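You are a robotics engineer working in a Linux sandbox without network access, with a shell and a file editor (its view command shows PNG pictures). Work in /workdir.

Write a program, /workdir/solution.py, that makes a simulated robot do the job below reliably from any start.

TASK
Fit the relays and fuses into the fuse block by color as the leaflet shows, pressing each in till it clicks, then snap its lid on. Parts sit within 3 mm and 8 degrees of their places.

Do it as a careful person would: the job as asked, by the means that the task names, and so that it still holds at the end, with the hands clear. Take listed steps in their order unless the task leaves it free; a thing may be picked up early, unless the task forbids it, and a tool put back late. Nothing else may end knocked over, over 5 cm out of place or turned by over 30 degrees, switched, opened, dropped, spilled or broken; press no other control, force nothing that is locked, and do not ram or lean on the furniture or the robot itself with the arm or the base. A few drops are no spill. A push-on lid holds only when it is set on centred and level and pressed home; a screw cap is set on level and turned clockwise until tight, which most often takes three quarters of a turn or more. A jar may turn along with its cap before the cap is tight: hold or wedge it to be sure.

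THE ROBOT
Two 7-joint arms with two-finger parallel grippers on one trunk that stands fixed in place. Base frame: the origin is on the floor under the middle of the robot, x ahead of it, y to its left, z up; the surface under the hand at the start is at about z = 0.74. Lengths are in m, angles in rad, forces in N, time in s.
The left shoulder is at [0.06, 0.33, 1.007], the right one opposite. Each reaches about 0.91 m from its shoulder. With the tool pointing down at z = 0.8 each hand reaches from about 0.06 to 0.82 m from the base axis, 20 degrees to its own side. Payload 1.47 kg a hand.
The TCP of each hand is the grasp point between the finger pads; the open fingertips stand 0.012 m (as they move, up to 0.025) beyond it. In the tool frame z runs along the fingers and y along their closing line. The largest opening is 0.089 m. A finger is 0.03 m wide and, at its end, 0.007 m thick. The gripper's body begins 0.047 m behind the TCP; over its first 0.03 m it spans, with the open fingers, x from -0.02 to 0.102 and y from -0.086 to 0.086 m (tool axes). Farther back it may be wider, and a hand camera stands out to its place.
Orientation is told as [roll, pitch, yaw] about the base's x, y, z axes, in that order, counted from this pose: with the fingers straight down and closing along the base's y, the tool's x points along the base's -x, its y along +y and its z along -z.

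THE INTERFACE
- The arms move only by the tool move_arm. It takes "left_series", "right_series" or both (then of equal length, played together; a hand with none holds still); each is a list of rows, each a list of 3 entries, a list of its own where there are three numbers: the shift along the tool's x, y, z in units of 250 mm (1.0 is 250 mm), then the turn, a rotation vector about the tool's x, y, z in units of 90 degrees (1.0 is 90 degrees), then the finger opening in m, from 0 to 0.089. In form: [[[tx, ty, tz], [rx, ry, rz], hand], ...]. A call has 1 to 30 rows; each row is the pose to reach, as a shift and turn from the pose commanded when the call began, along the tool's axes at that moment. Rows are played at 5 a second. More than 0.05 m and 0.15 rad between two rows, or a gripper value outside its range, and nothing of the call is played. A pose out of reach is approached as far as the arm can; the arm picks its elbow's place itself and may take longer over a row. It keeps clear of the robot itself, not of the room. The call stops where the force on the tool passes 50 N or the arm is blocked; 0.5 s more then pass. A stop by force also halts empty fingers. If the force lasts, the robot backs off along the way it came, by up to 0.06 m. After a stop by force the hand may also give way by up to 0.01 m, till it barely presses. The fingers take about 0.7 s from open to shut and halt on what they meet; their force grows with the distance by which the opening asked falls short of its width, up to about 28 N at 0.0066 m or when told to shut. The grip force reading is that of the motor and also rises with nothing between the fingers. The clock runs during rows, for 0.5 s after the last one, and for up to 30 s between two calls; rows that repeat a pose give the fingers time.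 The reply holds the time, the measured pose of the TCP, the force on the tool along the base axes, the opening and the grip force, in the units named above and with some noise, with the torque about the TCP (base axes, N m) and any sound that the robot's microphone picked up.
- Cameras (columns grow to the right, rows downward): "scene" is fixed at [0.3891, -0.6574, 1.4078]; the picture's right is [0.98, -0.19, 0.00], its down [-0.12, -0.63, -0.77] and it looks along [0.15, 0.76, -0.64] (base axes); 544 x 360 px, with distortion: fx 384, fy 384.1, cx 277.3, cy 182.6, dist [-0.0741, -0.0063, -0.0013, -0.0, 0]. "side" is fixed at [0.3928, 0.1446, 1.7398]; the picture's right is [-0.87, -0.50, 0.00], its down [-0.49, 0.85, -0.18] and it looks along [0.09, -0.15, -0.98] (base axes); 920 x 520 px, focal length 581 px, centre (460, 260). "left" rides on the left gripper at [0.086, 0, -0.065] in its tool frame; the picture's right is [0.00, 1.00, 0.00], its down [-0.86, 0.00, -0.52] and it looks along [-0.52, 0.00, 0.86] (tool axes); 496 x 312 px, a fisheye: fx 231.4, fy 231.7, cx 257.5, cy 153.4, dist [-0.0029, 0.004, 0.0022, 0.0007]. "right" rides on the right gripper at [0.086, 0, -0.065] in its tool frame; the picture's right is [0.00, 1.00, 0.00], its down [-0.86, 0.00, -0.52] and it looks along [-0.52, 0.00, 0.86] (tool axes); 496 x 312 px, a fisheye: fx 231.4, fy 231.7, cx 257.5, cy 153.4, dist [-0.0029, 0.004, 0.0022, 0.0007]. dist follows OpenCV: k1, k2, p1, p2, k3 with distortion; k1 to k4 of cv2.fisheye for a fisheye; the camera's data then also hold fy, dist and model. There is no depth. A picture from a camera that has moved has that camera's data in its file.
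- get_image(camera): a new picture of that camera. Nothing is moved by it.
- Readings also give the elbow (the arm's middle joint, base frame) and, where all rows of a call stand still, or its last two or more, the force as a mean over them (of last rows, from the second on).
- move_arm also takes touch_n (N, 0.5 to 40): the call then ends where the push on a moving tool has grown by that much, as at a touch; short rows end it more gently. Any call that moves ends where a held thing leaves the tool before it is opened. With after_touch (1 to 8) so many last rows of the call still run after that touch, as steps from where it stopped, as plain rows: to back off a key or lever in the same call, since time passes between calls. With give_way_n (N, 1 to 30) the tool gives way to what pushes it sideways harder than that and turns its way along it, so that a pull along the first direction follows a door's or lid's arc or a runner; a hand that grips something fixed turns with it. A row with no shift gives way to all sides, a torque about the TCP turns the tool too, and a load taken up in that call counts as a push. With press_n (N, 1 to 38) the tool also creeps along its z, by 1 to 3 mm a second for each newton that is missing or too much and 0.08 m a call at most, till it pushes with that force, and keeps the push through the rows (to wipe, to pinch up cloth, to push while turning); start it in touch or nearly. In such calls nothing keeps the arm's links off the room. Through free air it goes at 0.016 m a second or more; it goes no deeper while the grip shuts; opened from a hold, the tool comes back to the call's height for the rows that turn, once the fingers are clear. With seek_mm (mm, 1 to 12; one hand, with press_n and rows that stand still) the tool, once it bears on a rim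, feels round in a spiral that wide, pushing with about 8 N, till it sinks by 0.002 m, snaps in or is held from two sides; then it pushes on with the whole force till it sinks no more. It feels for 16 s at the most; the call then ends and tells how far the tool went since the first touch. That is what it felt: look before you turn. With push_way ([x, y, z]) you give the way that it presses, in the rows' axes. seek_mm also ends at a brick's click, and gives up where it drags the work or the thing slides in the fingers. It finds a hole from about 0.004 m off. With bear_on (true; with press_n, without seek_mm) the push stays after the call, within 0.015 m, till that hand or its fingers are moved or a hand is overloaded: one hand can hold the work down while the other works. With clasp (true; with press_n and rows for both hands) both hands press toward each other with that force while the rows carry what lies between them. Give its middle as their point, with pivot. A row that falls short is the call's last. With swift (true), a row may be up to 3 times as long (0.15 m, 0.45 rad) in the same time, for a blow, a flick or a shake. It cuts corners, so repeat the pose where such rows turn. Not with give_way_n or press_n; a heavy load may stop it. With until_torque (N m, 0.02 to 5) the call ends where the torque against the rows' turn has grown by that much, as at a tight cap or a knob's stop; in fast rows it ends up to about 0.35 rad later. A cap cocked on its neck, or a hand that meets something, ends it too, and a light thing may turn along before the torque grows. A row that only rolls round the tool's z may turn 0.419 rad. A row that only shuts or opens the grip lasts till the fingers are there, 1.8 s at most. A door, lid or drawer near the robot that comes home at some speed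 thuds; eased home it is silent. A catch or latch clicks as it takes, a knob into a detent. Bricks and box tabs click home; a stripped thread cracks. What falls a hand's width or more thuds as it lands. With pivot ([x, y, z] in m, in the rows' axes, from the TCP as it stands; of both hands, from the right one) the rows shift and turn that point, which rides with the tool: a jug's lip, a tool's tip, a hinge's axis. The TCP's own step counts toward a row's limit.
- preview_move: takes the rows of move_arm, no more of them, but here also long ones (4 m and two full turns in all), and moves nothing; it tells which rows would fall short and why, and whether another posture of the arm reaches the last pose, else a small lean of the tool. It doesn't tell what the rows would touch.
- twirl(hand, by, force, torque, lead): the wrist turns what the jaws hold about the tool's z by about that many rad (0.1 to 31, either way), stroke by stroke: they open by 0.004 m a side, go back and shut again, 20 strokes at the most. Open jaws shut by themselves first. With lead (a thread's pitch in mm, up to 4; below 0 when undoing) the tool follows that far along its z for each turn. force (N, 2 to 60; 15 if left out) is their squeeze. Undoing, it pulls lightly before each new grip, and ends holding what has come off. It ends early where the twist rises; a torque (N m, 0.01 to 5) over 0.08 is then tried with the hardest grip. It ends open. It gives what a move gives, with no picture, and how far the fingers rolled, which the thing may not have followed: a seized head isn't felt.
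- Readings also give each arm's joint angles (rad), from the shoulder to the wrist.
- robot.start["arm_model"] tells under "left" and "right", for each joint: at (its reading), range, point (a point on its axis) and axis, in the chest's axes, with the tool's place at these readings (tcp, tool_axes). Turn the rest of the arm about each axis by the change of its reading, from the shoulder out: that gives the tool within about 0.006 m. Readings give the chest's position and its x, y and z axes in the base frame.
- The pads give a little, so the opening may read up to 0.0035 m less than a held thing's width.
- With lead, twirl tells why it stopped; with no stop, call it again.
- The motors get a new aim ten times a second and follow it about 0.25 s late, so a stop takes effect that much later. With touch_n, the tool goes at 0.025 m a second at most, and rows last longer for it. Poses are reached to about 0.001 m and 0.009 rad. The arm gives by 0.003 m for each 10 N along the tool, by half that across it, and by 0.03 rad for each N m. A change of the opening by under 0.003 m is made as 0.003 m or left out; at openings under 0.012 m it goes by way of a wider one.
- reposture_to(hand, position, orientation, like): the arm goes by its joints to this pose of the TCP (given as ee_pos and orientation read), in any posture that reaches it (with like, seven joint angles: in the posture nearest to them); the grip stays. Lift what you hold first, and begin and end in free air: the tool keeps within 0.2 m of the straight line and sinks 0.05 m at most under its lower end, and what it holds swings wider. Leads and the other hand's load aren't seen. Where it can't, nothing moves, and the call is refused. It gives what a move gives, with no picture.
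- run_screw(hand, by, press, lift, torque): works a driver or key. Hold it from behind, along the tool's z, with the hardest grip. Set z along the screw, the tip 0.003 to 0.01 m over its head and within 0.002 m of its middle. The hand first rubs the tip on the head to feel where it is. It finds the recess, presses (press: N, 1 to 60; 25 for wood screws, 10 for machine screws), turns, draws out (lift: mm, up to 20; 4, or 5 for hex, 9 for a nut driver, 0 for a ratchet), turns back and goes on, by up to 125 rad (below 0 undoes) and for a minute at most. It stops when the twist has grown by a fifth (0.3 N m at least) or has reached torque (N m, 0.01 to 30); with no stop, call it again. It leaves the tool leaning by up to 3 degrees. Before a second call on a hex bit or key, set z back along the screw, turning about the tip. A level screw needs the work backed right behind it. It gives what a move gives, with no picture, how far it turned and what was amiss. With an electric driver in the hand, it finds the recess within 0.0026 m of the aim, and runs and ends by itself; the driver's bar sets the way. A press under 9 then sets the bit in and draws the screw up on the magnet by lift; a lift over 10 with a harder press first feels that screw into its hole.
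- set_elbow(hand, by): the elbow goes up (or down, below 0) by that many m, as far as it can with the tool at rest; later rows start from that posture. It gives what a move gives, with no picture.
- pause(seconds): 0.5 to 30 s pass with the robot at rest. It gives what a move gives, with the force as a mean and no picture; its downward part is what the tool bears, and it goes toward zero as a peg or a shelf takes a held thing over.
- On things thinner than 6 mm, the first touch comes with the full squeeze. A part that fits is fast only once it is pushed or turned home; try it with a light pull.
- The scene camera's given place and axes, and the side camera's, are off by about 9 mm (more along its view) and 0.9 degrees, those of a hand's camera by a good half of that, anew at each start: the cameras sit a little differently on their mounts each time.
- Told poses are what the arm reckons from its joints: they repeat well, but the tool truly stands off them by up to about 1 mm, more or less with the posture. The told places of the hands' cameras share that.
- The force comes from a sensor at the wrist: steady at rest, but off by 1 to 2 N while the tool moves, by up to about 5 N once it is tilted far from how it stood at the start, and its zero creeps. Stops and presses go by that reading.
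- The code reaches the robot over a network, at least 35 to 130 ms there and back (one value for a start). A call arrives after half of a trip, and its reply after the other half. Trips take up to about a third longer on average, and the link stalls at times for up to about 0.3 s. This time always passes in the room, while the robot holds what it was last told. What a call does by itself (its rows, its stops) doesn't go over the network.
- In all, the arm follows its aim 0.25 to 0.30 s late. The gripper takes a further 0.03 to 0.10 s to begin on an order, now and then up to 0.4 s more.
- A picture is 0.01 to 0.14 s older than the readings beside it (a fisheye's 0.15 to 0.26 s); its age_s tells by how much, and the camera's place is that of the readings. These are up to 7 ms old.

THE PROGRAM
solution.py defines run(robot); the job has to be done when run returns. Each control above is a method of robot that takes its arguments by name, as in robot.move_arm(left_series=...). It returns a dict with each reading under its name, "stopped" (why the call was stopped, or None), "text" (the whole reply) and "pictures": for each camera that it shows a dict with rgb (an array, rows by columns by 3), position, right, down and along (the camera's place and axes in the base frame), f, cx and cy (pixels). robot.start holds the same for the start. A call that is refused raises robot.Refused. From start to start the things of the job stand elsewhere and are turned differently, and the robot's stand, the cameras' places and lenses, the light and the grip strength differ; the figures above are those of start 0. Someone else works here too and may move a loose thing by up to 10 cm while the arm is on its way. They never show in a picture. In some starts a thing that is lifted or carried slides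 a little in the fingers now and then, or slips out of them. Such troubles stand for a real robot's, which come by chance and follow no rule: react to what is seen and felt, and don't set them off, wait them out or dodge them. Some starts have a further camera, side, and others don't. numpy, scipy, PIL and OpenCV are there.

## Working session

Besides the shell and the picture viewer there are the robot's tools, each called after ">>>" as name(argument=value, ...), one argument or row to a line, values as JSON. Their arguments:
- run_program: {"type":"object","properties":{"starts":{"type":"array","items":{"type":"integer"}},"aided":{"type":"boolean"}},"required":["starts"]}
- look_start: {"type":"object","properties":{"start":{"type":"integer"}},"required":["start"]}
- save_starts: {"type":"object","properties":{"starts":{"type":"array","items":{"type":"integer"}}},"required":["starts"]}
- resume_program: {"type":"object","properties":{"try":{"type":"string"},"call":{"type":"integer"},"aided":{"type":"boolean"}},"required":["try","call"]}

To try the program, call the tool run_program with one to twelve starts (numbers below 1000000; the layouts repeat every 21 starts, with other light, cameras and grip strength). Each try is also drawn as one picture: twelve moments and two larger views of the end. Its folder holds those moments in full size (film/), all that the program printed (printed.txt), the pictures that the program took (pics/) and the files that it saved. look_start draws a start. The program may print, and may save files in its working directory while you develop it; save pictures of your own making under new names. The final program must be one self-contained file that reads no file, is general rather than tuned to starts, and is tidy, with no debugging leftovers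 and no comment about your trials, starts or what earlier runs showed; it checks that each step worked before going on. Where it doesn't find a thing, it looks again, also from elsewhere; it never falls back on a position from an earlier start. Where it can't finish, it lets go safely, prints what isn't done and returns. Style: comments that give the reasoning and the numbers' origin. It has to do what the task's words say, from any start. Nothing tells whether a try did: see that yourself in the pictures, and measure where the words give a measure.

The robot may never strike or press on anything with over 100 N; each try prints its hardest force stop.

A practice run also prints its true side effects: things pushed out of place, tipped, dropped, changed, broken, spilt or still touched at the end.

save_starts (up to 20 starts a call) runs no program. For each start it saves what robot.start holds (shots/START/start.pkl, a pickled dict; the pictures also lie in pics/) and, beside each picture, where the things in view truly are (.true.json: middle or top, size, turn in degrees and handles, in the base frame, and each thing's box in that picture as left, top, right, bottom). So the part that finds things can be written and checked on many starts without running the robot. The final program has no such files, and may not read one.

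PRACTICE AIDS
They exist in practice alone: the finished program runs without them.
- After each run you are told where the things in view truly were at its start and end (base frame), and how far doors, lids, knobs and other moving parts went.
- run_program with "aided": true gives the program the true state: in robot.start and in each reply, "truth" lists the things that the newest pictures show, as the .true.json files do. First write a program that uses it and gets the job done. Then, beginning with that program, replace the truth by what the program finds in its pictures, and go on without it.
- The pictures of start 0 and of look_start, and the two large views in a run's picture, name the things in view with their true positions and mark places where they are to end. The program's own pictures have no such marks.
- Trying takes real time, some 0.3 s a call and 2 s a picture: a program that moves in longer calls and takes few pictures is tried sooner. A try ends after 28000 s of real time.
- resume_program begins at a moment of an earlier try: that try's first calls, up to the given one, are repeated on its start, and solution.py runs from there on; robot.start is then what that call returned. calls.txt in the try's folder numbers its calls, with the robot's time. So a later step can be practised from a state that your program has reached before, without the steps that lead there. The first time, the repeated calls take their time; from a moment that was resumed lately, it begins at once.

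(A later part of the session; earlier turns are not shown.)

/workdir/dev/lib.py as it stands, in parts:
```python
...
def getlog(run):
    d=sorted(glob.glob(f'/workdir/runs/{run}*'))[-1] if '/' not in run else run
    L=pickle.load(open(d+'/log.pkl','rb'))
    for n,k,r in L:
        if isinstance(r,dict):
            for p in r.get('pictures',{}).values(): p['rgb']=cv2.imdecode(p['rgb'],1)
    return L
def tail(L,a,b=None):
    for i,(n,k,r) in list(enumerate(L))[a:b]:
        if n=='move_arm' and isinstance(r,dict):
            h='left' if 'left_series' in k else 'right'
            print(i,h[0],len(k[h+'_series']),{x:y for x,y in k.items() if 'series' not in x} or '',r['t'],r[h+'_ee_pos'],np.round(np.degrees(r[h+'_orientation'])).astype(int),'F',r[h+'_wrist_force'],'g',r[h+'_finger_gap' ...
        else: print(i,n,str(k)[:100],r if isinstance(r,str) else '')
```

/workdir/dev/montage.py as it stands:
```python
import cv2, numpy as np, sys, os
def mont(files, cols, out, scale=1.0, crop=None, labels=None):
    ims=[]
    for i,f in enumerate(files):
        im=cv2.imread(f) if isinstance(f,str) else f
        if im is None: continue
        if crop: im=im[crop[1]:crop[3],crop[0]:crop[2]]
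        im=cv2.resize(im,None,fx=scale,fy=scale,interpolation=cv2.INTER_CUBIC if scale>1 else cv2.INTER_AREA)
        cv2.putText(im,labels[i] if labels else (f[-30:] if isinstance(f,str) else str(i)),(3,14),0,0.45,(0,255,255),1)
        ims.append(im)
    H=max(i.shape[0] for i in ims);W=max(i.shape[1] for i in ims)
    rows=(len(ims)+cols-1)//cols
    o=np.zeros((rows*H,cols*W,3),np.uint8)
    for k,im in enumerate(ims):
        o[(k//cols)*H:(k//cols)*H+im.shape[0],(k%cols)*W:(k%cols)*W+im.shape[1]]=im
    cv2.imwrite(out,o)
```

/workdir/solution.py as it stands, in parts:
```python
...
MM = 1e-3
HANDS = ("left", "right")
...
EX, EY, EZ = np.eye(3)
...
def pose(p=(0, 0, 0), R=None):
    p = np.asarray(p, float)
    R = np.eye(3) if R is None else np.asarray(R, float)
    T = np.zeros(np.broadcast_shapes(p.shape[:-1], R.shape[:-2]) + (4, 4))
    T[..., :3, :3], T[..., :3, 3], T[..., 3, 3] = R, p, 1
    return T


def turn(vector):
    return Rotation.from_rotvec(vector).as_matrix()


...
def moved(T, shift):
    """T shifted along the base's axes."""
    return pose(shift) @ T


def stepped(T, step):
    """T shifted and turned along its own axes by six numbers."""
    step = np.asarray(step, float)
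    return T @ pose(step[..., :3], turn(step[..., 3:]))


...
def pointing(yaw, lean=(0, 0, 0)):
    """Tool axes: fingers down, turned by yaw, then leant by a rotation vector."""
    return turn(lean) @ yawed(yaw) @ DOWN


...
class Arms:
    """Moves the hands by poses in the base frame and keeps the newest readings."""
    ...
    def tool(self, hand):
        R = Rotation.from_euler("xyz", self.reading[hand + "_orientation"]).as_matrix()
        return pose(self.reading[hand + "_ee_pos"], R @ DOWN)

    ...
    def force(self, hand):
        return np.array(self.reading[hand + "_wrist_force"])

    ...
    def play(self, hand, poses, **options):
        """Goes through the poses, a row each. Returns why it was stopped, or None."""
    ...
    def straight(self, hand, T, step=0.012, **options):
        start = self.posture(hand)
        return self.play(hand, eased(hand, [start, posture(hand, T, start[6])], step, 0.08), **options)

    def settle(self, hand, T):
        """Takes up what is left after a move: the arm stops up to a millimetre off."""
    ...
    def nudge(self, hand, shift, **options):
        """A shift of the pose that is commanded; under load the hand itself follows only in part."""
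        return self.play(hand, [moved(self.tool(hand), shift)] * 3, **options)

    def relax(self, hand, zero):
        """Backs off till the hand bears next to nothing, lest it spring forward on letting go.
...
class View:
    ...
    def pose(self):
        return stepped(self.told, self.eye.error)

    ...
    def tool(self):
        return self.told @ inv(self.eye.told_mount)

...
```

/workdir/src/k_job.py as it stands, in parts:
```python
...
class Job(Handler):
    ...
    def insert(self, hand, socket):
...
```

```bash
cd /workdir; cut -c1-110 runs/008_start0/printed.txt | head -175; grep -n "seek\|press_n" runs/00[5-9]*/solution.py | head
```

```text
probe 0 0 [0.5126, 0.1145, 0.8166] F [-0.1, -0.1, 0.4] gap 0.0088 28.3 ['stopped in row 13 (left hand): the fo
   [0.5126, 0.1145, 0.8166] [-0.9, 0.1, 2.5] []
   [0.5124, 0.1145, 0.8164] [-0.9, 0.4, 5.4] []
   [0.5121, 0.1144, 0.8161] [-1.9, 1.0, 7.5] []
   [0.5117, 0.1143, 0.8131] [0.8, 0.1, 4.1] []
   [0.5117, 0.1144, 0.8127] [0.5, -0.9, 5.6] []
   [0.5116, 0.1146, 0.8124] [0.1, -0.7, 7.1] []
   [0.5115, 0.1146, 0.812] [0.4, -0.1, 8.8] []
   [0.5113, 0.1147, 0.8114] [-0.3, 0.2, 11.4] []
   [0.5113, 0.1147, 0.8114] [-1.1, 0.7, 13.0] []
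   [0.5111, 0.1147, 0.8087] [1.3, -0.4, 10.5] []
   [0.5112, 0.1146, 0.8071] [1.6, -0.6, 10.7] ['heard: snap']
  up [0.5112, 0.1146, 0.8071] [4.9, -2.1, 4.0] []
  up [0.5112, 0.1146, 0.8071] [5.8, -2.8, -1.0] []
  up [0.5113, 0.1146, 0.8071] [6.5, -3.7, -6.0] []
  up [0.5113, 0.1145, 0.8071] [7.0, -2.9, -10.8] []
  up [0.5113, 0.1145, 0.8093] [5.5, -2.3, -10.0] []
  up [0.5114, 0.1145, 0.8097] [5.9, -2.7, -14.2] []
  up [0.5134, 0.1143, 0.8209] [0.3, 0.0, 0.0] ['heard: pop']
[([0.512, 0.114, 0.789], -90.0, 0, [0.772, 0.806])]
probe 0 1 [0.5126, 0.1147, 0.817] F [0.0, -1.8, -0.2] gap 0.0088 27.8 ['stopped in row 12 (left hand): the for
   [0.5121, 0.1146, 0.8167] [1.3, -0.8, 1.3] []
   [0.5121, 0.1146, 0.816] [-0.2, -1.8, 3.1] []
   [0.5119, 0.1145, 0.8152] [0.7, -0.8, 4.8] []
   [0.5119, 0.1146, 0.8149] [0.4, -1.7, 5.2] []
   [0.5118, 0.1144, 0.813] [0.1, -0.4, 6.2] []
   [0.5118, 0.1145, 0.8129] [-0.3, -1.1, 7.4] []
   [0.5116, 0.1144, 0.8125] [0.5, -0.2, 8.9] []
   [0.5116, 0.1146, 0.8117] [-0.6, -0.6, 11.2] []
   [0.5115, 0.1147, 0.8117] [0.5, -0.9, 11.4] []
   [0.5115, 0.1149, 0.8093] [0.9, -1.5, 9.9] []
   [0.5114, 0.1147, 0.8072] [1.5, -1.6, 9.3] ['heard: snap']
  up [0.5114, 0.1146, 0.8072] [4.4, -2.0, 3.6] []
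  up [0.5114, 0.1146, 0.8072] [5.3, -2.5, -1.4] []
  up [0.5115, 0.1146, 0.8072] [5.9, -3.4, -6.3] []
  up [0.5116, 0.1146, 0.8073] [6.2, -3.8, -11.0] []
  up [0.5113, 0.1145, 0.8096] [4.8, -2.1, -9.7] []
  up [0.5131, 0.1134, 0.8193] [0.0, -0.1, 0.0] ['heard: pop']
  up [0.513, 0.1131, 0.8221] [0.0, 0.2, -0.2] []
[([0.512, 0.113, 0.79], -90.0, 1, [0.773, 0.807])]
probe 0 -1 [0.5126, 0.114, 0.8171] F [0.3, -0.1, -0.3] gap 0.0088 27.4 ['stopped in row 12 (left hand): the fo
   [0.5123, 0.1141, 0.8168] [0.0, 2.4, 2.5] []
   [0.5121, 0.1143, 0.8162] [1.1, 1.3, 2.9] []
   [0.512, 0.1142, 0.8161] [0.2, 1.7, 5.2] []
   [0.5121, 0.1144, 0.8135] [0.7, 0.3, 4.1] []
   [0.5119, 0.1145, 0.8135] [1.7, -0.2, 4.4] []
   [0.5118, 0.1142, 0.8125] [1.0, 0.4, 6.8] []
   [0.5118, 0.1142, 0.812] [-0.1, 0.9, 9.2] []
   [0.512, 0.1145, 0.8117] [-1.2, 1.2, 11.0] []
   [0.5119, 0.1147, 0.8112] [-0.7, 0.4, 12.2] []
   [0.5117, 0.1147, 0.8112] [0.2, -0.3, 13.8] []
   [0.5117, 0.1147, 0.809] [1.4, -0.9, 11.0] []
   [0.5112, 0.1145, 0.8074] [2.0, -1.1, 10.9] ['heard: snap']
  up [0.5112, 0.1145, 0.8073] [4.4, -2.6, 5.6] []
  up [0.5112, 0.1145, 0.8073] [4.8, -3.0, 0.7] []
  up [0.5113, 0.1144, 0.8074] [6.2, -2.7, -4.1] []
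  up [0.5114, 0.1144, 0.8074] [6.5, -3.3, -8.8] []
  up [0.5113, 0.1145, 0.8091] [4.6, -2.9, -9.9] []
  up [0.5113, 0.1144, 0.8094] [5.9, -2.5, -14.2] []
  up [0.5133, 0.1141, 0.8207] [0.1, -0.1, -0.1] ['heard: pop']
[([0.512, 0.114, 0.789], -90.0, 0, [0.772, 0.806])]
probe 1 0 [0.5135, 0.1151, 0.8178] F [0.1, -0.3, 0.4] gap 0.0088 27.5 ['stopped in row 12 (left hand): the for
   [0.5135, 0.115, 0.8178] [-0.8, 0.2, 3.1] []
   [0.5126, 0.1143, 0.8167] [-1.8, -0.4, 4.9] []
   [0.5124, 0.1144, 0.8165] [-1.3, -0.6, 5.3] []
   [0.5121, 0.1142, 0.816] [-3.0, 0.2, 9.1] []
   [0.5117, 0.1145, 0.8131] [0.5, -0.9, 5.2] []
   [0.5117, 0.1145, 0.813] [0.7, -0.7, 6.3] []
   [0.5115, 0.1143, 0.8122] [-0.5, -0.1, 8.5] []
   [0.5116, 0.1143, 0.8122] [-1.5, 0.0, 10.2] []
   [0.5116, 0.1143, 0.8113] [-1.0, 0.4, 11.9] []
   [0.5115, 0.1143, 0.8113] [0.3, 0.1, 12.6] []
   [0.5113, 0.1144, 0.809] [1.1, -1.2, 10.8] []
   [0.5113, 0.1145, 0.8073] [1.4, -0.7, 10.6] ['heard: snap']
  up [0.5113, 0.1145, 0.8073] [4.0, -1.6, 6.4] []
  up [0.5113, 0.1145, 0.8073] [4.4, -2.1, 1.2] []
  up [0.5113, 0.1146, 0.8073] [7.3, -3.7, -4.5] []
  up [0.5115, 0.1145, 0.8073] [6.1, -4.0, -8.7] []
  up [0.5112, 0.1143, 0.8097] [5.1, -2.2, -9.4] []
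  up [0.5119, 0.1142, 0.8171] [0.5, -1.6, 0.2] ['heard: pop']
  up [0.5116, 0.1142, 0.8205] [0.2, -0.2, 0.3] []
[([0.511, 0.114, 0.788], -90.0, 0, [0.771, 0.805])]
probe -1 0 [0.5111, 0.1141, 0.8172] F [0.3, -0.8, -0.1] gap 0.0088 27.9 ['stopped in row 12 (left hand): the f
   [0.5108, 0.1142, 0.8167] [1.7, -1.2, 2.0] []
   [0.511, 0.1142, 0.8165] [1.7, -0.7, 4.2] []
   [0.5111, 0.1142, 0.8163] [0.7, -0.5, 5.7] []
   [0.5112, 0.1142, 0.8151] [0.4, -0.1, 6.4] []
   [0.5113, 0.1144, 0.8132] [0.6, -1.6, 5.7] []
   [0.5111, 0.1143, 0.8129] [1.8, -0.3, 6.9] []
   [0.511, 0.1143, 0.8122] [0.4, -1.2, 8.9] []
   [0.5112, 0.1144, 0.8117] [-0.6, -1.0, 11.2] []
   [0.5111, 0.1145, 0.8117] [0.4, -1.0, 11.8] []
   [0.5111, 0.1144, 0.8114] [-0.5, -0.5, 14.7] []
   [0.5112, 0.1144, 0.8113] [-1.4, -0.2, 17.0] []
   [0.5113, 0.1144, 0.8113] [-1.3, 0.0, 19.9] []
   [0.5113, 0.1144, 0.8112] [-0.1, -0.2, 21.3] []
   [0.5111, 0.1143, 0.8072] [1.8, -1.2, 16.5] ['heard: snap']
  up [0.5111, 0.1143, 0.8072] [5.0, -2.8, 9.2] []
  up [0.5111, 0.1144, 0.8072] [4.8, -3.2, 6.6] []
  up [0.5111, 0.1143, 0.8072] [5.4, -2.4, 1.6] []
  up [0.5111, 0.1143, 0.8072] [7.2, -3.5, -5.2] []
  up [0.5113, 0.1143, 0.8072] [6.4, -4.0, -8.3] []
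  up [0.5113, 0.1142, 0.8074] [7.5, -3.5, -12.7] []
  up [0.5117, 0.1141, 0.8103] [5.8, -3.1, -11.4] []
  up [0.5134, 0.1128, 0.8205] [-0.1, -0.3, 0.2] ['heard: pop']
[([0.512, 0.113, 0.789], -90.0, 0, [0.772, 0.806])]
probe 0 2 [0.5119, 0.1149, 0.8173] F [0.1, -2.4, -0.2] gap 0.0088 27.5 ['stopped in row 13 (left hand): the fo
   [0.5118, 0.115, 0.8174] [0.7, -2.9, 0.7] []
   [0.5118, 0.1152, 0.8166] [0.3, -2.7, 2.3] []
   [0.5119, 0.1151, 0.8159] [0.0, -2.8, 3.1] []
   [0.5116, 0.1149, 0.8152] [1.0, -2.0, 4.6] []
   [0.5113, 0.1149, 0.8131] [0.8, -1.9, 4.8] []
   [0.5113, 0.1149, 0.813] [0.7, -1.4, 6.3] []
   [0.5114, 0.1148, 0.8123] [-0.8, -0.6, 8.9] []
   [0.5113, 0.1148, 0.8123] [0.2, -0.7, 9.6] []
   [0.5114, 0.1148, 0.8114] [-0.6, -0.4, 11.6] []
   [0.5113, 0.1148, 0.8107] [0.0, -0.4, 13.1] []
   [0.5113, 0.1148, 0.8106] [-0.4, 0.0, 14.4] []
   [0.5114, 0.1147, 0.8072] [1.3, -1.2, 10.8] ['heard: snap']
  up [0.5114, 0.1147, 0.8072] [3.7, -2.3, 6.3] []
  up [0.5113, 0.1148, 0.8072] [6.3, -3.4, 0.0] []
  up [0.5113, 0.1148, 0.8073] [7.0, -4.3, -5.0] []
  up [0.5115, 0.1146, 0.8073] [6.2, -3.1, -8.7] []
  up [0.5113, 0.1145, 0.8095] [5.3, -3.0, -9.1] []
  up [0.5116, 0.1141, 0.8172] [0.5, 0.6, 0.8] ['heard: pop']
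  up [0.511, 0.113, 0.8204] [-0.1, -0.3, 0.3] []
[([0.51, 0.113, 0.788], -90.0, 0, [0.771, 0.805])]
probe -2 0 [0.5113, 0.1143, 0.8158] F [0.3, -0.8, 0.4] gap 0.0088 28.3 ['stopped in row 14 (left hand): the fo
   [0.5111, 0.1146, 0.8159] [1.5, -2.5, 1.7] []
   [0.5111, 0.1145, 0.8153] [0.3, -1.1, 5.1] []
   [0.5112, 0.1142, 0.8135] [0.9, -1.2, 4.0] []
   [0.5111, 0.1143, 0.8135] [2.1, -1.4, 4.8] []
   [0.5109, 0.1143, 0.813] [0.8, -0.7, 7.4] []
   [0.5109, 0.1143, 0.8127] [0.2, -0.4, 8.8] []
   [0.5112, 0.1142, 0.8116] [-0.7, 0.2, 11.2] []
   [0.511, 0.1143, 0.8116] [0.1, 0.0, 12.1] []
   [0.5111, 0.1142, 0.8113] [-1.1, 0.7, 15.4] []
   [0.5111, 0.1143, 0.8113] [-0.5, -0.6, 17.0] []
   [0.5111, 0.1143, 0.8113] [0.1, -0.3, 19.1] []
   [0.5111, 0.1143, 0.8113] [-0.6, 0.0, 21.2] []
   [0.5111, 0.1143, 0.8112] [-0.7, 0.4, 24.2] []
   [0.5111, 0.1143, 0.8112] [-1.3, 1.2, 26.0] []
  up [0.511, 0.1145, 0.8071] [4.6, -2.2, 12.4] ['heard: snap']
  up [0.511, 0.1145, 0.8071] [7.4, -3.4, 6.3] []
  up [0.511, 0.1145, 0.8071] [6.2, -3.6, 2.0] []
  up [0.5111, 0.1144, 0.8071] [7.2, -3.2, -2.3] []
  up [0.5112, 0.1144, 0.8072] [8.0, -3.9, -7.7] []
  up [0.5112, 0.1144, 0.8073] [8.3, -4.7, -12.1] []
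  up [0.5112, 0.1143, 0.8095] [7.3, -3.2, -11.9] []
  up [0.5129, 0.1129, 0.8194] [-0.3, -0.2, 0.0] ['heard: pop']
  up [0.5131, 0.1128, 0.8229] [0.2, -0.1, 0.1] []
[([0.512, 0.113, 0.791], -90.0, 0, [0.774, 0.808])]
probe 2 -2 [0.514, 0.1127, 0.8179] F [-0.5, -0.3, 0.3] gap 0.0088 27.8 ['stopped in row 11 (left hand): the fo
   [0.514, 0.1126, 0.8179] [-0.8, 0.1, 2.8] []
   [0.5138, 0.1127, 0.8178] [-1.0, 0.4, 5.7] []
   [0.5138, 0.1127, 0.8178] [-1.8, 1.2, 7.7] []
   [0.5137, 0.1127, 0.8178] [-1.5, 1.2, 10.9] []
   [0.5115, 0.1143, 0.812] [-0.2, -0.1, 2.7] []
   [0.5115, 0.1144, 0.8116] [-0.5, 0.3, 5.5] []
   [0.5115, 0.114, 0.8112] [-0.8, 0.7, 7.3] []
   [0.5114, 0.1141, 0.8108] [-0.3, 0.9, 8.4] []
   [0.5115, 0.1142, 0.8104] [-1.0, 0.9, 10.4] []
   [0.5114, 0.1143, 0.8102] [-0.5, -0.2, 11.7] []
   [0.5113, 0.1142, 0.8092] [-1.5, 0.4, 13.3] []
   [0.5112, 0.1143, 0.8091] [-0.4, 0.3, 14.7] []
   [0.5112, 0.1145, 0.806] [1.4, -1.0, 11.1] ['heard: snap']
  up [0.5112, 0.1145, 0.806] [4.9, -2.7, 4.5] []
  up [0.5112, 0.1145, 0.806] [5.8, -3.3, -0.4] []
  up [0.5112, 0.1145, 0.806] [6.5, -3.0, -5.3] []
  up [0.5113, 0.1145, 0.806] [6.9, -3.9, -10.1] []
  up [0.5111, 0.1142, 0.808] [5.0, -3.2, -10.3] []
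  up [0.5115, 0.1141, 0.8161] [0.1, 0.2, 0.2] ['heard: pop']
  up [0.5121, 0.1133, 0.82] [0.2, -0.3, 0.4] []
  up [0.5119, 0.1136, 0.8226] [-0.1, -0.2, 0.2] []
[([0.511, 0.114, 0.792], -90.0, 1, [0.775, 0.809])]
```

```bash
cd /workdir; sed -n '1,3p;636,642p' runs/016_start0/calls.txt | cut -c1-200; cat > dev/logwrap.py <<'E'


import pickle as _pickle, time as _time, sys as _sys, io as _io, traceback as _tb
class _Logged:
    """Development only: records every call for replay."""
    def __init__(s, robot):
        s._r, s.start, s.Refused, s.log = robot, robot.start, robot.Refused, []
        s.log.append(('start', {}, s._pack(robot.start)))
    def _pack(s, r):
        r = dict(r)
        if 'pictures' in r:
            r['pictures'] = {c: dict(p, rgb=cv2.imencode('.png', p['rgb'])[1]) for c, p in r['pictures'].items()}
        return r
    def __getattr__(s, name):
        def call(**kw):
            try:
                r = getattr(s._r, name)(**kw)
            except s.Refused as e:
                s.log.append((name, kw, 'refused: %s' % e)); raise
            s.log.append((name, kw, s._pack(r)))
            return r
        return call
    def note(s, tag, **data):
        s.notes.append((len(s.log) - 1, tag, _pickle.dumps(data)))
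_plain_run = run
def run(robot):
    r = _Logged(robot); r.notes = []
    out, real = open('debug.txt', 'w'), _sys.stdout
    class Tee:
        fresh = True
        def write(s, text):
            if s.fresh and text: out.write('%4d ' % (len(r.log) - 1))
            s.fresh = text.endswith('\n'); out.write(text)
        def flush(s): pass
    _sys.stdout = Tee()
    try:
        _plain_run(r)
    except Exception:
        print('CRASH', _tb.format_exc())
    finally:
        _sys.stdout = real; out.close()
        _pickle.dump(r.log, open('log.pkl', 'wb')); _pickle.dump(r.notes, open('notes.pkl', 'wb'))
        lines = [l[:110] for l in open('debug.txt').read().splitlines() if 'TROUBLE' in l or 'CRASH' in l or 'RESULT' in l]
        print('\n'.join(lines[:3] + lines[3:][-2:]))
E
cat > /tmp/exp.py <<'E'


def run(robot):
    arms = Arms(robot)
    hand = min(HANDS, key=lambda h: arms.tool(h)[2, 3]); arms.opening[hand] = 0
    H = arms.tool(hand)
    print(H)
    def say(tag):
        r = arms.reading
        extra = [l[:330] for l in r['text'].splitlines() if not l.startswith(('t:','left_','right_','chest','left joints','right joints','stops so'))]
        D = arms.tool(hand)
        print('  ', tag, r['t'], np.round((D - H)[:3, 3] * 1e3, 1), np.round(np.degrees(Rotation.from_matrix(D[:3,:3] @ H[:3,:3].T).as_rotvec()), 1), arms.force(hand), extra)
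    def out():
        arms.relax(hand, np.zeros(3))
        for k in range(14):
            push = arms.force(hand)
            arms.nudge(hand, np.r_[0.15 * MM * push[:2], 2 * MM])
            if arms.tool(hand)[2, 3] > H[2, 3] - 0.008: break
        arms.straight(hand, H); say('out')
    def start(dx, dy):
        T = moved(H, np.array([dx, dy, 0]) * MM); arms.straight(hand, T); arms.settle(hand, T); return T
    for name, opts in (('seek', dict(press_n=20, seek_mm=4)), ('give', dict(press_n=20, give_way_n=2)), ('plain', dict(press_n=20))):
        for dx, dy in ((0, 0), (-2, 0), (0, 3), (3, -2))[:4 if name == 'seek' else 2]:
            T = start(dx, dy); c = arms.clicks
            print(name, dx, dy, arms.reading['t'])
            try:
                arms.play(hand, [arms.tool(hand)] * (3 if name == 'seek' else 12), **opts); say(name)
                if arms.clicks == c:
                    arms.play(hand, [arms.tool(hand)] * 12, press_n=20, give_way_n=1); say('again')
            except robot.Refused as e:
                print('refused', e)
            out()
E
cat src/a_*.py src/b_*.py src/c_*.py /tmp/exp.py dev/logwrap.py > solution.py
```

```text
1 6.6 s move_arm
2 8.6 s move_arm
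3 9.9 s set_elbow
636 913.8 s move_arm
637 915.0 s move_arm
638 916.2 s move_arm
639 917.4 s move_arm
640 918.6 s move_arm
641 919.8 s move_arm
642 921.0 s move_arm
```

```bash
cd /workdir; grep -n " 89[1-5]\.[0-9] s" runs/016_start0/calls.txt; cat > /tmp/q.py <<'E'
import sys; sys.path.insert(0,'/workdir/dev')
from lib import *
L=getlog('016_start3')
for i,(n,k,r) in enumerate(L):
    if n=='move_arm' and isinstance(r,dict) and k.get('touch_n')==3.0:
        tail(L,i-3,i+1); break
E
python /tmp/q.py | cut -c1-150; grep " 2[01][0-9]\.[0-9] s" runs/016_start3/calls.txt | head -20
```

```text
618:618 891.5 s move_arm
619:619 892.5 s move_arm
620:620 893.6 s move_arm
621:621 895.8 s move_arm
135 note {'tag': 'measure', 'hand': 'left', 'kind': 'grey', 'before': array([[-1.    ,  0.0016, -0.0028,  0.5 
136 l 6 {'touch_n': 4.0} 206.8 [0.5674, -0.0338, 0.8279] [   0    0 -180] F [-0.2, 0.2, 0.0] g 0.0282 j [ 0.8  0.7 -0.3  1.5  0.2  1.   0.5]  
137 l 2  207.8 [0.5672, -0.0338, 0.828] [   0    0 -180] F [-0.2, 0.2, 0.1] g 0.0282 j [ 0.8  0.7 -0.3  1.5  0.2  1.   0.5]  
138 l 11 {'touch_n': 3.0} 210.0 [0.5676, -0.0341, 0.819] [   0    0 -180] F [-0.1, 0.3, 0.7] g 0.0282 j [ 0.8  0.7 -0.2  1.5  0.2  1.   0.5] stopped i
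129 200.6 s set_elbow
130 203.0 s move_arm
131 203.8 s move_arm
132 203.8 s get_image
133 206.8 s move_arm
134 207.8 s move_arm
135 210.0 s move_arm
136 211.0 s move_arm
137 212.2 s move_arm
138 213.4 s move_arm
139 214.6 s move_arm
140 215.8 s move_arm
141 217.0 s move_arm
142 218.2 s move_arm
143 219.4 s move_arm
```

>>> resume_program(
  try="016_start3",
  call=134,
  aided=true,
)

```text
start 3: the program ran to its end; ended at 444 s after 153 calls; force stops 0; side effects: big relay2 is still touched; picture: runs/017_start3/film.png
truly, at the start (base frame, m): red fuse middle [0.52, 0.206, 0.744], turned 139.0 degrees; yellow fuse middle [0.341, 0.034, 0.744], turned -171.0 degrees; blue fuse middle [0.727, 0.082, 0.744], turned 8.0 degrees; green fuse middle [0.486, 0.091, 0.744], turned 171.0 degrees; brown fuse middle [0.425, -0.085, 0.744], turned -41.0 degrees; orange fuse middle [0.604, 0.082, 0.744], turned -134.0 degrees; white fuse middle [0.676, 0.179, 0.744], turned -79.0 degrees; black relay middle [0.597, -0.357, 0.754], turned -100.0 degrees; grey relay middle [0.568, -0.233, 0.754], turned -43.0 degrees; black relay middle [0.369, -0.234, 0.754], turned 75.0 degrees; purple relay middle [0.665, -0.351, 0.748], turned -29.0 degrees; teal relay middle [0.654, -0.238, 0.748], turned -2.0 degrees; fuse block lid middle [0.68, -0.08, 0.767], turned -85.0 degrees
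truly, at the end (base frame, m): red fuse middle [0.52, 0.206, 0.744], turned 139.0 degrees; yellow fuse middle [0.341, 0.034, 0.744], turned -171.0 degrees; blue fuse middle [0.727, 0.082, 0.744], turned 8.0 degrees; green fuse middle [0.486, 0.091, 0.744], turned 171.0 degrees; brown fuse middle [0.425, -0.085, 0.744], turned -41.0 degrees; orange fuse middle [0.604, 0.082, 0.744], turned -134.0 degrees; white fuse middle [0.676, 0.179, 0.744], turned -79.0 degrees; black relay middle [0.597, -0.357, 0.754], turned -100.0 degrees; grey relay middle [0.567, -0.034, 0.798], turned -90.0 degrees; black relay middle [0.369, -0.234, 0.754], turned 75.0 degrees; purple relay middle [0.665, -0.351, 0.748], turned -29.0 degrees; teal relay middle [0.654, -0.238, 0.748], turned -2.0 degrees; fuse block lid middle [0.68, -0.08, 0.767], turned -85.0 degrees; spacer sleeve middle [0.503, -0.49, 0.751], turned -90.0 degrees; main gear middle [0.503, -0.565, 0.744], turned -90.0 degrees; fuse block leaflet middle [0.883, -0.085, 0.873], turned -88.0 degrees
```

```bash
cd /workdir; cut -c1-520 runs/017_start3/debug.txt
```

```text
   0 [[ 0.99999423  0.00158665  0.00300317  0.567     ]
 [ 0.00159265 -0.99999674 -0.00199522 -0.0339    ]
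 [ 0.003       0.00199999 -0.9999935   0.828     ]
 [ 0.          0.          0.          1.        ]]
   1 seek 0 0 209.0
   2    seek 218.0 [ -3.2  -0.4 -16.7] [-0.  -0.9 -0.9] [0.1 0.  0. ] ['the left tool went since the first touch: [-0.0031, -0.0002, -0.0071]', 'stopped in row 3 (left hand): it sank and bears again, or is held from two sides; the commanded pose is now the measured one']
   3    again 221.0 [ -3.4  -0.3 -16.8] [-0.1 -1.1 -0.8] [-0.6  0.9 19.2] []
  16    out 236.5 [0.2 0.4 0.1] [ 0.1 -0.  -0.3] [-0.2  0.3  0. ] []
  20 seek -2 0 240.7
  21    seek 252.1 [ -3.   -0.8 -17.3] [ 0.6 -0.6 -0.3] [-0.2  0.2  1.6] ['the left tool went since the first touch: [-0.0015, -0.0003, -0.0063]', 'stopped in row 3 (left hand): it sank and bears again, or is held from two sides; the commanded pose is now the measured one']
  22    again 255.1 [ -3.   -0.7 -17.4] [ 0.4 -0.7 -0.2] [-0.3  0.5 19.6] []
  35    out 272.2 [ 0.2 -0.3  0.4] [-0.2 -0.1 -0.2] [-0.1 -0.1  0. ] []
  39 seek 0 3 276.3
  40    seek 281.9 [ -1.9   0.2 -16.8] [-0.3  0.3 -0. ] [ 0.4 -0.3  0.2] ['the left tool went since the first touch: [-0.0032, -0.0025, -0.0076]', 'stopped in row 3 (left hand): it sank and bears again, or is held from two sides; the commanded pose is now the measured one']
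  41    again 284.9 [ -2.    0.3 -16.9] [-0.5  0.1 -0. ] [-0.7  0.3 19.7] []
  54    out 301.9 [ 0.2 -0.5 -0.1] [-0.1  0.1 -0. ] [-0.2  0.1  0.3] []
  58 seek 3 -2 306.2
  59    seek 315.5 [ -1.6  -1.1 -16.7] [1.4 1.  0.2] [-0.1 -0.1  0.2] ['the left tool went since the first touch: [-0.0043, 0.0031, -0.0109]', 'stopped in row 3 (left hand): it sank and bears again, or is held from two sides; the commanded pose is now the measured one']
  60    again 318.5 [ -2.   -0.8 -16.9] [1.  0.3 0.2] [-0.2 -0.5 19.4] []
  73    out 334.1 [-0.2  0.1  0. ] [ 0.1 -0.1  0.3] [-0.4  0.3 -0.1] []
  77 give 0 0 338.3
  78    give 341.3 [ -2.1   0.2 -17.9] [ 0.1 -0.2  0.1] [-2.4  1.3 18.5] []
  79    again 344.3 [ -2.3   0.3 -18. ] [ 0.  -0.3  0.1] [-0.6  0.8 19.7] []
  93    out 361.4 [0.4 0.6 0.2] [-0.   0.2  0.1] [-0.3  0.2 -0.1] []
  97 give -2 0 365.6
  98    give 368.6 [ -2.5   0.3 -17.5] [ 0.  -0.4  0.1] [-2.2  1.1 19.1] []
  99    again 371.5 [ -2.4   0.4 -17.5] [-0.1 -0.3  0.1] [-0.5 -0.4 19.3] []
 113    out 388.3 [ 0.6 -0.4  0. ] [ 0.  -0.2  0.1] [-0.2  0.   0.2] []
 117 plain 0 0 392.5
 118    plain 395.5 [ -0.9  -1.2 -11.6] [-0.3  0.2 -0. ] [-9.3  4.4 18.8] []
 119    again 398.5 [ -2.1   0.4 -17.9] [-0.1 -0.  -0. ] [-0.4  0.5 19.9] []
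 133    out 416.7 [-0.5 -0.4  0.2] [0.4 0.  0.1] [-0.2  0.2  0. ] []
 137 plain -2 0 420.9
 138    plain 423.9 [ -1.8  -0.1 -12.8] [ 0.  -0.3  0.1] [-10.4   7.4  20.8] []
 139    again 426.9 [ -2.7   0.5 -18.6] [-0.2 -0.6  0.1] [-1.4  0.5 20.4] []
 153    out 443.6 [-0.1  0.6 -0.8] [ 0.  -0.1  0.1] [-0.2  0.1 -0.1] []
```

```bash
cd /workdir; cat > /tmp/exp.py <<'E'


def run(robot):
    arms = Arms(robot)
    hand = min(HANDS, key=lambda h: arms.tool(h)[2, 3]); arms.opening[hand] = 0
    H = arms.tool(hand)
    H = moved(H, np.array([-2.2, 0, 0]) * MM) if hand == 'left' else H
    def say(tag):
        r = arms.reading
        extra = [l[:90] for l in r['text'].splitlines() if not l.startswith(('t:','left_','right_','chest','left joints','right joints','stops so'))]
        D = arms.tool(hand)
        tr = [(t['centre'], t['yaw'], t['tilt']) for t in r.get('truth', []) if np.linalg.norm(np.array(t['centre']) - D[:3, 3]) < 0.045 and t['name'].endswith(('relay', 'fuse'))][:1]
        print('  ', tag, np.round((D - H)[:3, 3] * 1e3, 1), np.round(np.degrees(Rotation.from_matrix(D[:3,:3] @ H[:3,:3].T).as_rotvec()), 1), arms.force(hand), r[hand + '_ft_torque'], extra or '', tr or '')
    def out():
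        arms.relax(hand, np.zeros(3))
        for k in range(18):
            push = arms.force(hand)
            arms.nudge(hand, np.r_[0.15 * MM * push[:2], 2.5 * MM])
            if arms.tool(hand)[2, 3] > H[2, 3] - 0.008: break
        arms.straight(hand, H)
    def start(tilt):
        P = H @ pose(0.045 * EZ)
        T = pose(P[:3, 3], turn(np.radians(tilt)) @ P[:3, :3]) @ pose(-0.045 * EZ)
        arms.straight(hand, T); arms.settle(hand, T); return T
    for name, tilt in (('give', (0, 0, 0)), ('wiggle', (0, 0, 0)), ('twist', (0, 0, 0)), ('give', (0, 3, 0)), ('give', (0, -3, 0)), ('give', (3, 0, 0)), ('give', (0, 0, 3)), ('wiggle', (0, 3, 0)), ('give', (0, 0, 0))):
        T = start(np.array(tilt, float)); c = arms.clicks
        print(name, tilt, arms.reading['t'])
        arms.play(hand, [arms.tool(hand)] * 8, press_n=10, give_way_n=1.5); say('10')
        for f in (14, 18, 22, 26, 30):
            now = arms.tool(hand); P = now @ pose(0.035 * EZ)
            if name == 'give': rows = [now] * 8
            elif name == 'wiggle': rows = [stepped(P, [0, 0, 0, 0.03 * np.cos(a), 0.03 * np.sin(a), 0]) @ pose(-0.035 * EZ) for a in np.arange(8) * np.pi / 4] + [now] * 2
            else: rows = [stepped(P, [0, 0, 0, 0, 0, 0.04 * np.sin(a)]) @ pose(-0.035 * EZ) for a in np.arange(8) * np.pi / 4] + [now] * 2
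            arms.play(hand, rows, press_n=f, **(dict(give_way_n=1.5) if name == 'give' else {})); say(str(f))
            if arms.clicks > c: break
        out()
E
cat src/a_*.py src/b_*.py src/c_*.py /tmp/exp.py dev/logwrap.py > solution.py
```

```text
(no output)
```

>>> resume_program(
  try="016_start3",
  call=134,
  aided=true,
)

```text
start 3: the program ran to its end; ended at 503 s after 208 calls; force stops 0; side effects: big relay2 is still touched; picture: runs/018_start3/film.png
truly, at the start (base frame, m): red fuse middle [0.52, 0.206, 0.744], turned 139.0 degrees; yellow fuse middle [0.341, 0.034, 0.744], turned -171.0 degrees; blue fuse middle [0.727, 0.082, 0.744], turned 8.0 degrees; green fuse middle [0.486, 0.091, 0.744], turned 171.0 degrees; brown fuse middle [0.425, -0.085, 0.744], turned -41.0 degrees; orange fuse middle [0.604, 0.082, 0.744], turned -134.0 degrees; white fuse middle [0.676, 0.179, 0.744], turned -79.0 degrees; black relay middle [0.597, -0.357, 0.754], turned -100.0 degrees; grey relay middle [0.568, -0.233, 0.754], turned -43.0 degrees; black relay middle [0.369, -0.234, 0.754], turned 75.0 degrees; purple relay middle [0.665, -0.351, 0.748], turned -29.0 degrees; teal relay middle [0.654, -0.238, 0.748], turned -2.0 degrees; fuse block lid middle [0.68, -0.08, 0.767], turned -85.0 degrees
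truly, at the end (base frame, m): red fuse middle [0.52, 0.206, 0.744], turned 139.0 degrees; yellow fuse middle [0.341, 0.034, 0.744], turned -171.0 degrees; blue fuse middle [0.727, 0.082, 0.744], turned 8.0 degrees; green fuse middle [0.486, 0.091, 0.744], turned 171.0 degrees; brown fuse middle [0.425, -0.085, 0.744], turned -41.0 degrees; orange fuse middle [0.604, 0.082, 0.744], turned -134.0 degrees; white fuse middle [0.676, 0.179, 0.744], turned -79.0 degrees; black relay middle [0.597, -0.357, 0.754], turned -100.0 degrees; grey relay middle [0.565, -0.034, 0.801], turned -90.0 degrees; black relay middle [0.369, -0.234, 0.754], turned 75.0 degrees; purple relay middle [0.665, -0.351, 0.748], turned -29.0 degrees; teal relay middle [0.654, -0.238, 0.748], turned -2.0 degrees; fuse block lid middle [0.68, -0.08, 0.767], turned -85.0 degrees; spacer sleeve middle [0.503, -0.49, 0.751], turned -90.0 degrees; main gear middle [0.503, -0.565, 0.744], turned -90.0 degrees; fuse block leaflet middle [0.883, -0.085, 0.873], turned -88.0 degrees
```

```bash
cd /workdir; cut -c1-220 runs/018_start3/debug.txt
```

```text
   4 give (0, 0, 0) 212.1
   5    10 [ -0.3  -0.3 -13.4] [-0.2 -0.3 -0. ] [-0.8  0.4  7.8] [-0.05, 0.03, 0.0]  [([0.565, -0.034, 0.784], -90.0, 1)]
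   6    14 [ -0.4  -0.8 -15.9] [ 0.  -0.3  0.1] [ 0.5  0.5 12.7] [-0.08, -0.05, 0.0]  [([0.565, -0.034, 0.782], -90.0, 2)]
   7    18 [ -0.4  -0.6 -16.9] [-0.1 -0.4 -0. ] [-1.2  1.6 18.2] [0.01, -0.01, -0.02]  [([0.565, -0.034, 0.781], -90.0, 2)]
   8    22 [ -0.6  -0.4 -17. ] [-0.3 -0.8  0.1] [-0.2  0.7 20.9] [0.01, -0.03, 0.0]  [([0.565, -0.034, 0.781], -90.0, 2)]
   9    26 [ -0.6   0.1 -21.2] [-0.5 -0.5  0.1] [-2.7  2.7 27. ] [-0.06, 0.2, -0.01] ['heard: snap'] [([0.565, -0.034, 0.777], -90.0, 1)]
  25 wiggle (0, 0, 0) 242.3
  26    10 [  0.    0.4 -11.9] [-0.4 -0.5 -0. ] [-1.2  0.6  7.2] [-0.03, -0.01, -0.02]  [([0.566, -0.034, 0.786], -90.0, 1)]
  27    14 [ -0.1  -0.1 -16.6] [-0.1 -0.1 -0. ] [-3.5  2.4 14.1] [0.08, 0.18, -0.02]  [([0.565, -0.034, 0.781], -90.0, 0)]
  28    18 [ -0.2   0.  -17.1] [ 0.1 -0.2 -0.2] [-6.7  4.7 19.2] [0.16, 0.29, -0.01]  [([0.565, -0.034, 0.781], -90.0, 1)]
  29    22 [ -0.3   0.1 -21.4] [ 0.  -0.3  0. ] [-5.5  4.4 18.1] [0.1, 0.28, 0.0] ['heard: snap'] [([0.565, -0.034, 0.777], -90.0, 1)]
  45 twist (0, 0, 0) 271.4
  46    10 [  0.2   0.2 -12.4] [-0.  -0.   0.1] [-0.3  0.8  7.6] [-0.07, -0.01, -0.01]  [([0.566, -0.034, 0.786], -90.0, 0)]
  47    14 [  0.1   0.2 -16.7] [-0.   0.1 -0.2] [-2.6  2.1 12.7] [0.04, 0.08, 0.03]  [([0.565, -0.034, 0.781], -90.0, 0)]
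  48    18 [  0.    0.  -17.2] [0.2 0.1 0. ] [-4.5  3.1 16.5] [0.05, 0.19, 0.05]  [([0.565, -0.034, 0.781], -90.0, 0)]
  49    22 [  0.1  -0.1 -21.2] [ 0.1 -0.1  0.1] [-4.9  3.4 16.3] [0.08, 0.12, 0.03] ['heard: snap'] [([0.565, -0.034, 0.777], -90.0, 0)]
  67 give (0, 3, 0) 302.6
  68    10 [  2.5   0.6 -13.8] [-0.3  2.9 -0.2] [-1.8  1.2 10.4] [0.01, 0.07, -0.01]  [([0.566, -0.034, 0.784], -90.0, 3)]
  69    14 [  2.    0.4 -16.6] [-0.3  2.6 -0.1] [ 0.2  0.4 12.5] [-0.01, 0.0, 0.0]  [([0.566, -0.034, 0.782], -90.0, 2)]
  70    18 [  2.    0.3 -16.9] [-0.1  2.5  0.1] [ 0.8 -0.3 17.6] [0.05, -0.18, 0.05]  [([0.566, -0.034, 0.782], -90.0, 2)]
  71    22 [  1.6   0.3 -17.1] [-0.2  2.1  0.1] [-0.4  1.1 21.8] [0.04, -0.09, 0.1]  [([0.566, -0.034, 0.781], -90.0, 2)]
  72    26 [  1.2   0.6 -17.2] [-0.3  1.7  0.2] [ 0.5  0.2 26.3] [0.04, -0.11, 0.03]  [([0.566, -0.034, 0.781], -90.0, 1)]
  73    30 [  0.1   0.3 -22.2] [-0.2  1.1  0.3] [-3.   2.3 31.4] [-0.01, -0.09, 0.0] ['heard: snap'] [([0.565, -0.034, 0.777], -90.0, 1)]
  93 give (0, -3, 0) 339.1
  94    10 [ -2.    0.5 -13.1] [-0.2 -3.2  0.3] [-1.7  1.2  7.3] [-0.04, 0.0, -0.02]  [([0.565, -0.034, 0.786], -90.0, 4)]
  95    14 [ -2.6   0.3 -17.3] [ 0.  -3.   0.3] [-2.4  0.7 13. ] [0.0, -0.01, 0.0]  [([0.564, -0.034, 0.781], -90.0, 4)]
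  96    18 [ -2.9   0.5 -18. ] [-0.  -3.2  0.2] [-1.5  1.  17.4] [0.05, 0.03, -0.05]  [([0.564, -0.034, 0.781], -90.0, 4)]
  97    22 [ -2.7   0.6 -18.1] [-0.2 -3.   0.1] [-2.6  1.3 22.7] [0.01, 0.03, -0.01]  [([0.564, -0.034, 0.781], -90.0, 4)]
  98    26 [ -2.5   0.3 -20.8] [-0.2 -2.9 -0. ] [-2.4  0.5 26.1] [0.09, 0.18, -0.05]  [([0.564, -0.034, 0.778], -90.0, 4)]
  99    30 [ -1.7   0.2 -22. ] [-0.1 -1.9 -0. ] [-0.1  0.2 28.5] [0.07, 0.11, 0.0] ['heard: snap'] [([0.565, -0.034, 0.777], -90.0, 2)]
 118 give (3, 0, 0) 374.6
 119    10 [  0.3  -2.3 -14.8] [2.9 0.2 0.2] [-3.2  1.7 10.5] [0.05, 0.07, -0.01]  [([0.565, -0.035, 0.784], -90.0, 3)]
 120    14 [  0.2  -2.2 -17.3] [2.9 0.2 0.2] [-1.7  0.5 14.4] [0.02, 0.04, 0.0]  [([0.565, -0.035, 0.782], -90.0, 3)]
 121    18 [  0.1  -1.9 -17.7] [ 2.6 -0.1  0.1] [-1.   0.2 17.1] [-0.06, 0.05, -0.01]  [([0.565, -0.035, 0.781], -90.0, 3)]
 122    22 [ -0.2  -1.7 -19. ] [2.2 0.  0. ] [ 0.9 -1.6 19.7] [-0.14, -0.11, 0.0]  [([0.565, -0.035, 0.78], -90.0, 2)]
 123    26 [ -0.2  -1.6 -19.1] [ 2.1 -0.1  0. ] [-0.3 -0.5 25.3] [-0.06, -0.04, 0.01]  [([0.565, -0.035, 0.78], -90.0, 2)]
 124    30 [  0.   -0.5 -22.9] [ 1.4  0.1 -0.1] [-1.2  0.5 29.3] [-0.14, 0.13, 0.03] ['heard: snap'] [([0.565, -0.034, 0.777], -90.0, 1)]
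 143 give (0, 0, 3) 411.3
 144    10 [ -0.2   0.6 -13.8] [-0.2 -0.3  2.7] [-0.8  1.   7.6] [-0.02, -0.03, -0.01]  [([0.565, -0.034, 0.786], -87.0, 1)]
 145    14 [ -0.6   0.7 -18. ] [-0.  -0.5  2.6] [-2.2  0.6 13.4] [0.05, 0.04, 0.0]  [([0.565, -0.034, 0.782], -87.0, 1)]
 146    18 [ -0.8   0.8 -18.2] [-0.3 -0.8  2.7] [-1.5  1.  18.6] [0.05, 0.03, -0.02]  [([0.565, -0.034, 0.781], -87.0, 2)]
 147    22 [ -0.6   0.5 -18.5] [-0.1 -0.4  2.5] [-1.9  0.9 22.3] [0.08, 0.0, -0.12]  [([0.565, -0.034, 0.781], -88.0, 1)]
 148    26 [ -0.7   0.2 -18.9] [ 0.2 -0.5  2.2] [-1.   0.1 25.3] [-0.02, -0.04, -0.12]  [([0.565, -0.034, 0.781], -88.0, 1)]
 149    30 [ -0.5   0.1 -19. ] [ 0.1 -0.3  2.1] [-1.9  1.  30.9] [0.03, -0.06, -0.07]  [([0.565, -0.034, 0.781], -88.0, 1)]
 167 wiggle (0, 3, 0) 445.3
 168    10 [  2.2   0.5 -15.4] [-0.1  3.   0.2] [-0.6  1.4  8.2] [0.02, 0.02, -0.02]  [([0.566, -0.034, 0.784], -90.0, 3)]
 169    14 [  2.2   0.  -18.1] [ 0.1  3.  -0. ] [-4.4  3.8 14.9] [0.13, 0.19, -0.02]  [([0.566, -0.034, 0.782], -90.0, 3)]
 170    18 [  2.   -0.1 -19.2] [0.2 3.3 0.2] [-5.2  4.4 17.8] [0.16, 0.26, -0.03]  [([0.566, -0.034, 0.781], -90.0, 3)]
 171    22 [  1.5  -0.1 -23.2] [ 0.2  2.9 -0. ] [-8.3  6.4 21.6] [0.2, 0.15, -0.06] ['heard: snap'] [([0.565, -0.034, 0.777], -90.0, 2)]
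 189 give (0, 0, 0) 476.2
 190    10 [  0.   -0.1 -14.8] [ 0.1 -0.4  0. ] [-0.9  0.6  7.8] [-0.04, 0.01, 0.01]  [([0.565, -0.034, 0.786], -90.0, 1)]
 191    14 [ -0.5   0.2 -18.9] [ 0.  -0.5  0. ] [-2.5  1.8 13.8] [0.05, 0.07, 0.0]  [([0.565, -0.034, 0.782], -90.0, 1)]
 192    18 [ -0.7   0.2 -19.1] [ 0.  -0.7  0.4] [-1.3  0.9 17.2] [0.01, 0.05, -0.03]  [([0.565, -0.034, 0.781], -90.0, 1)]
 193    22 [ -0.7   0.2 -23.4] [-0.1 -0.7  0.5] [-1.6  0.4 22.5] [0.06, 0.1, 0.01] ['heard: snap'] [([0.565, -0.034, 0.777], -89.0, 1)]
```

```bash
cd /workdir; cat > /tmp/exp.py <<'E'


def run(robot):
    arms = Arms(robot)
    hand = min(HANDS, key=lambda h: arms.tool(h)[2, 3]); arms.opening[hand] = 0
    H = arms.tool(hand)
    H = pose(H[:3, 3] + np.array([-0.001, 0, 0]), pointing(np.pi))
    def say(tag):
        r = arms.reading
        extra = [l[:90] for l in r['text'].splitlines() if not l.startswith(('t:','left_','right_','chest','left joints','right joints','stops so'))]
        D = arms.tool(hand)
        tr = [(t['centre'], t['yaw'], t['tilt']) for t in r.get('truth', []) if np.linalg.norm(np.array(t['centre']) - D[:3, 3]) < 0.045 and t['name'].startswith('yellow')][:1]
        print('  ', tag, np.round((D - H)[:3, 3] * 1e3, 1), np.round(np.degrees(Rotation.from_matrix(D[:3,:3] @ H[:3,:3].T).as_rotvec()), 1), arms.force(hand), extra or '', tr or '')
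    def out():
        arms.relax(hand, np.zeros(3))
        for k in range(18):
            push = arms.force(hand)
            arms.nudge(hand, np.r_[0.15 * MM * push[:2], 2.5 * MM])
            if arms.tool(hand)[2, 3] > H[2, 3] - 0.006: break
        arms.straight(hand, H)
    def start(tilt):
        P = H @ pose(0.045 * EZ)
        T = pose(P[:3, 3], turn(np.radians(tilt)) @ P[:3, :3]) @ pose(-0.045 * EZ)
        arms.straight(hand, T); arms.settle(hand, T); return T
    for name, tilt in (('combo', (0, 0, 0)), ('both', (0, 0, 0)), ('combo', (0, 3, 0)), ('combo', (0, -3, 0)), ('combo', (3, 0, 0)), ('combo', (0, 0, 3)), ('both', (0, 0, -3)), ('both', (0, 3, 0)), ('give', (0, 0, 0))):
        T = start(np.array(tilt, float)); c = arms.clicks
        print(name, tilt, arms.reading['t'])
        arms.play(hand, [arms.tool(hand)] * 8, press_n=10, give_way_n=1.5); say('10')
        for f in (14, 18, 22, 26, 30):
            now = arms.tool(hand)
            w = [[0.03 * np.sin(2 * a) * np.sin(a / 2), 0.03 * np.cos(2 * a) * np.sin(a / 2), 0.05 * np.sin(a)] for a in np.arange(1, 13) * np.pi / 6] + [[0, 0, 0]]
            rows = [stepped(now, [0, 0, 0, *v]) for v in w] if name != 'give' else [now] * 8
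            try:
                arms.play(hand, rows, press_n=f, pivot=[0, 0, 0.035], **(dict(give_way_n=1.5) if name != 'both' else {})); say(str(f))
            except robot.Refused as e:
                print('refused', e)
            if arms.clicks > c: break
        out()
E
cat src/a_*.py src/b_*.py src/c_*.py /tmp/exp.py dev/logwrap.py > solution.py
```

```text
(no output)
```

>>> resume_program(
  try="016_start0",
  call=620,
  aided=true,
)

```text
start 0: the program ran to its end; ended at 1177 s after 190 calls; force stops 0; side effects: yellow maxi fuse is still touched; picture: runs/019_start0/film.png
truly, at the start (base frame, m): red fuse middle [0.633, 0.235, 0.762], turned 0.0 degrees; yellow fuse middle [0.455, 0.097, 0.744], turned 133.0 degrees; blue fuse middle [0.647, 0.313, 0.744], turned 99.0 degrees; green fuse middle [0.553, 0.235, 0.762], turned 0.0 degrees; brown fuse middle [0.332, 0.065, 0.744], turned 141.0 degrees; orange fuse middle [0.611, 0.163, 0.744], turned 48.0 degrees; white fuse middle [0.728, 0.181, 0.744], turned -176.0 degrees; black relay middle [0.672, -0.282, 0.754], turned -45.0 degrees; grey relay middle [0.577, -0.293, 0.754], turned -8.0 degrees; black relay middle [0.506, -0.249, 0.754], turned -10.0 degrees; purple relay middle [0.735, -0.245, 0.748], turned 6.0 degrees; teal relay middle [0.449, -0.034, 0.748], turned -111.0 degrees; fuse block lid middle [0.7, 0.03, 0.767], turned -90.0 degrees; spacer sleeve middle [0.503, -0.39, 0.751], turned -90.0 degrees; carbon drag washer middle [0.58, -0.393, 0.761], turned -90.0 degrees; decoy wing middle [0.466, 0.6, 0.759], turned -180.0 degrees
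truly, at the end (base frame, m): red fuse middle [0.633, 0.235, 0.762], turned 0.0 degrees; yellow fuse middle [0.51, 0.087, 0.79], turned 90.0 degrees; blue fuse middle [0.578, 0.314, 0.744], turned 97.0 degrees; green fuse middle [0.511, 0.03, 0.776], turned 90.0 degrees; brown fuse middle [0.332, 0.065, 0.744], turned 141.0 degrees; orange fuse middle [0.611, 0.163, 0.744], turned 48.0 degrees; white fuse middle [0.728, 0.181, 0.744], turned -176.0 degrees; black relay middle [0.565, 0.021, 0.777], turned -90.0 degrees; grey relay middle [0.565, 0.067, 0.777], turned -90.0 degrees; black relay middle [0.565, 0.112, 0.777], turned -90.0 degrees; purple relay middle [0.565, -0.022, 0.777], turned -90.0 degrees; teal relay middle [0.565, -0.058, 0.777], turned -90.0 degrees; fuse block lid middle [0.7, 0.03, 0.767], turned -90.0 degrees; decoy wing middle [0.466, 0.6, 0.759], turned -180.0 degrees; fuse block leaflet middle [0.885, 0.03, 0.873], turned -90.0 degrees; decoy battery middle [0.713, 0.521, 0.757], turned 0.0 degrees
```

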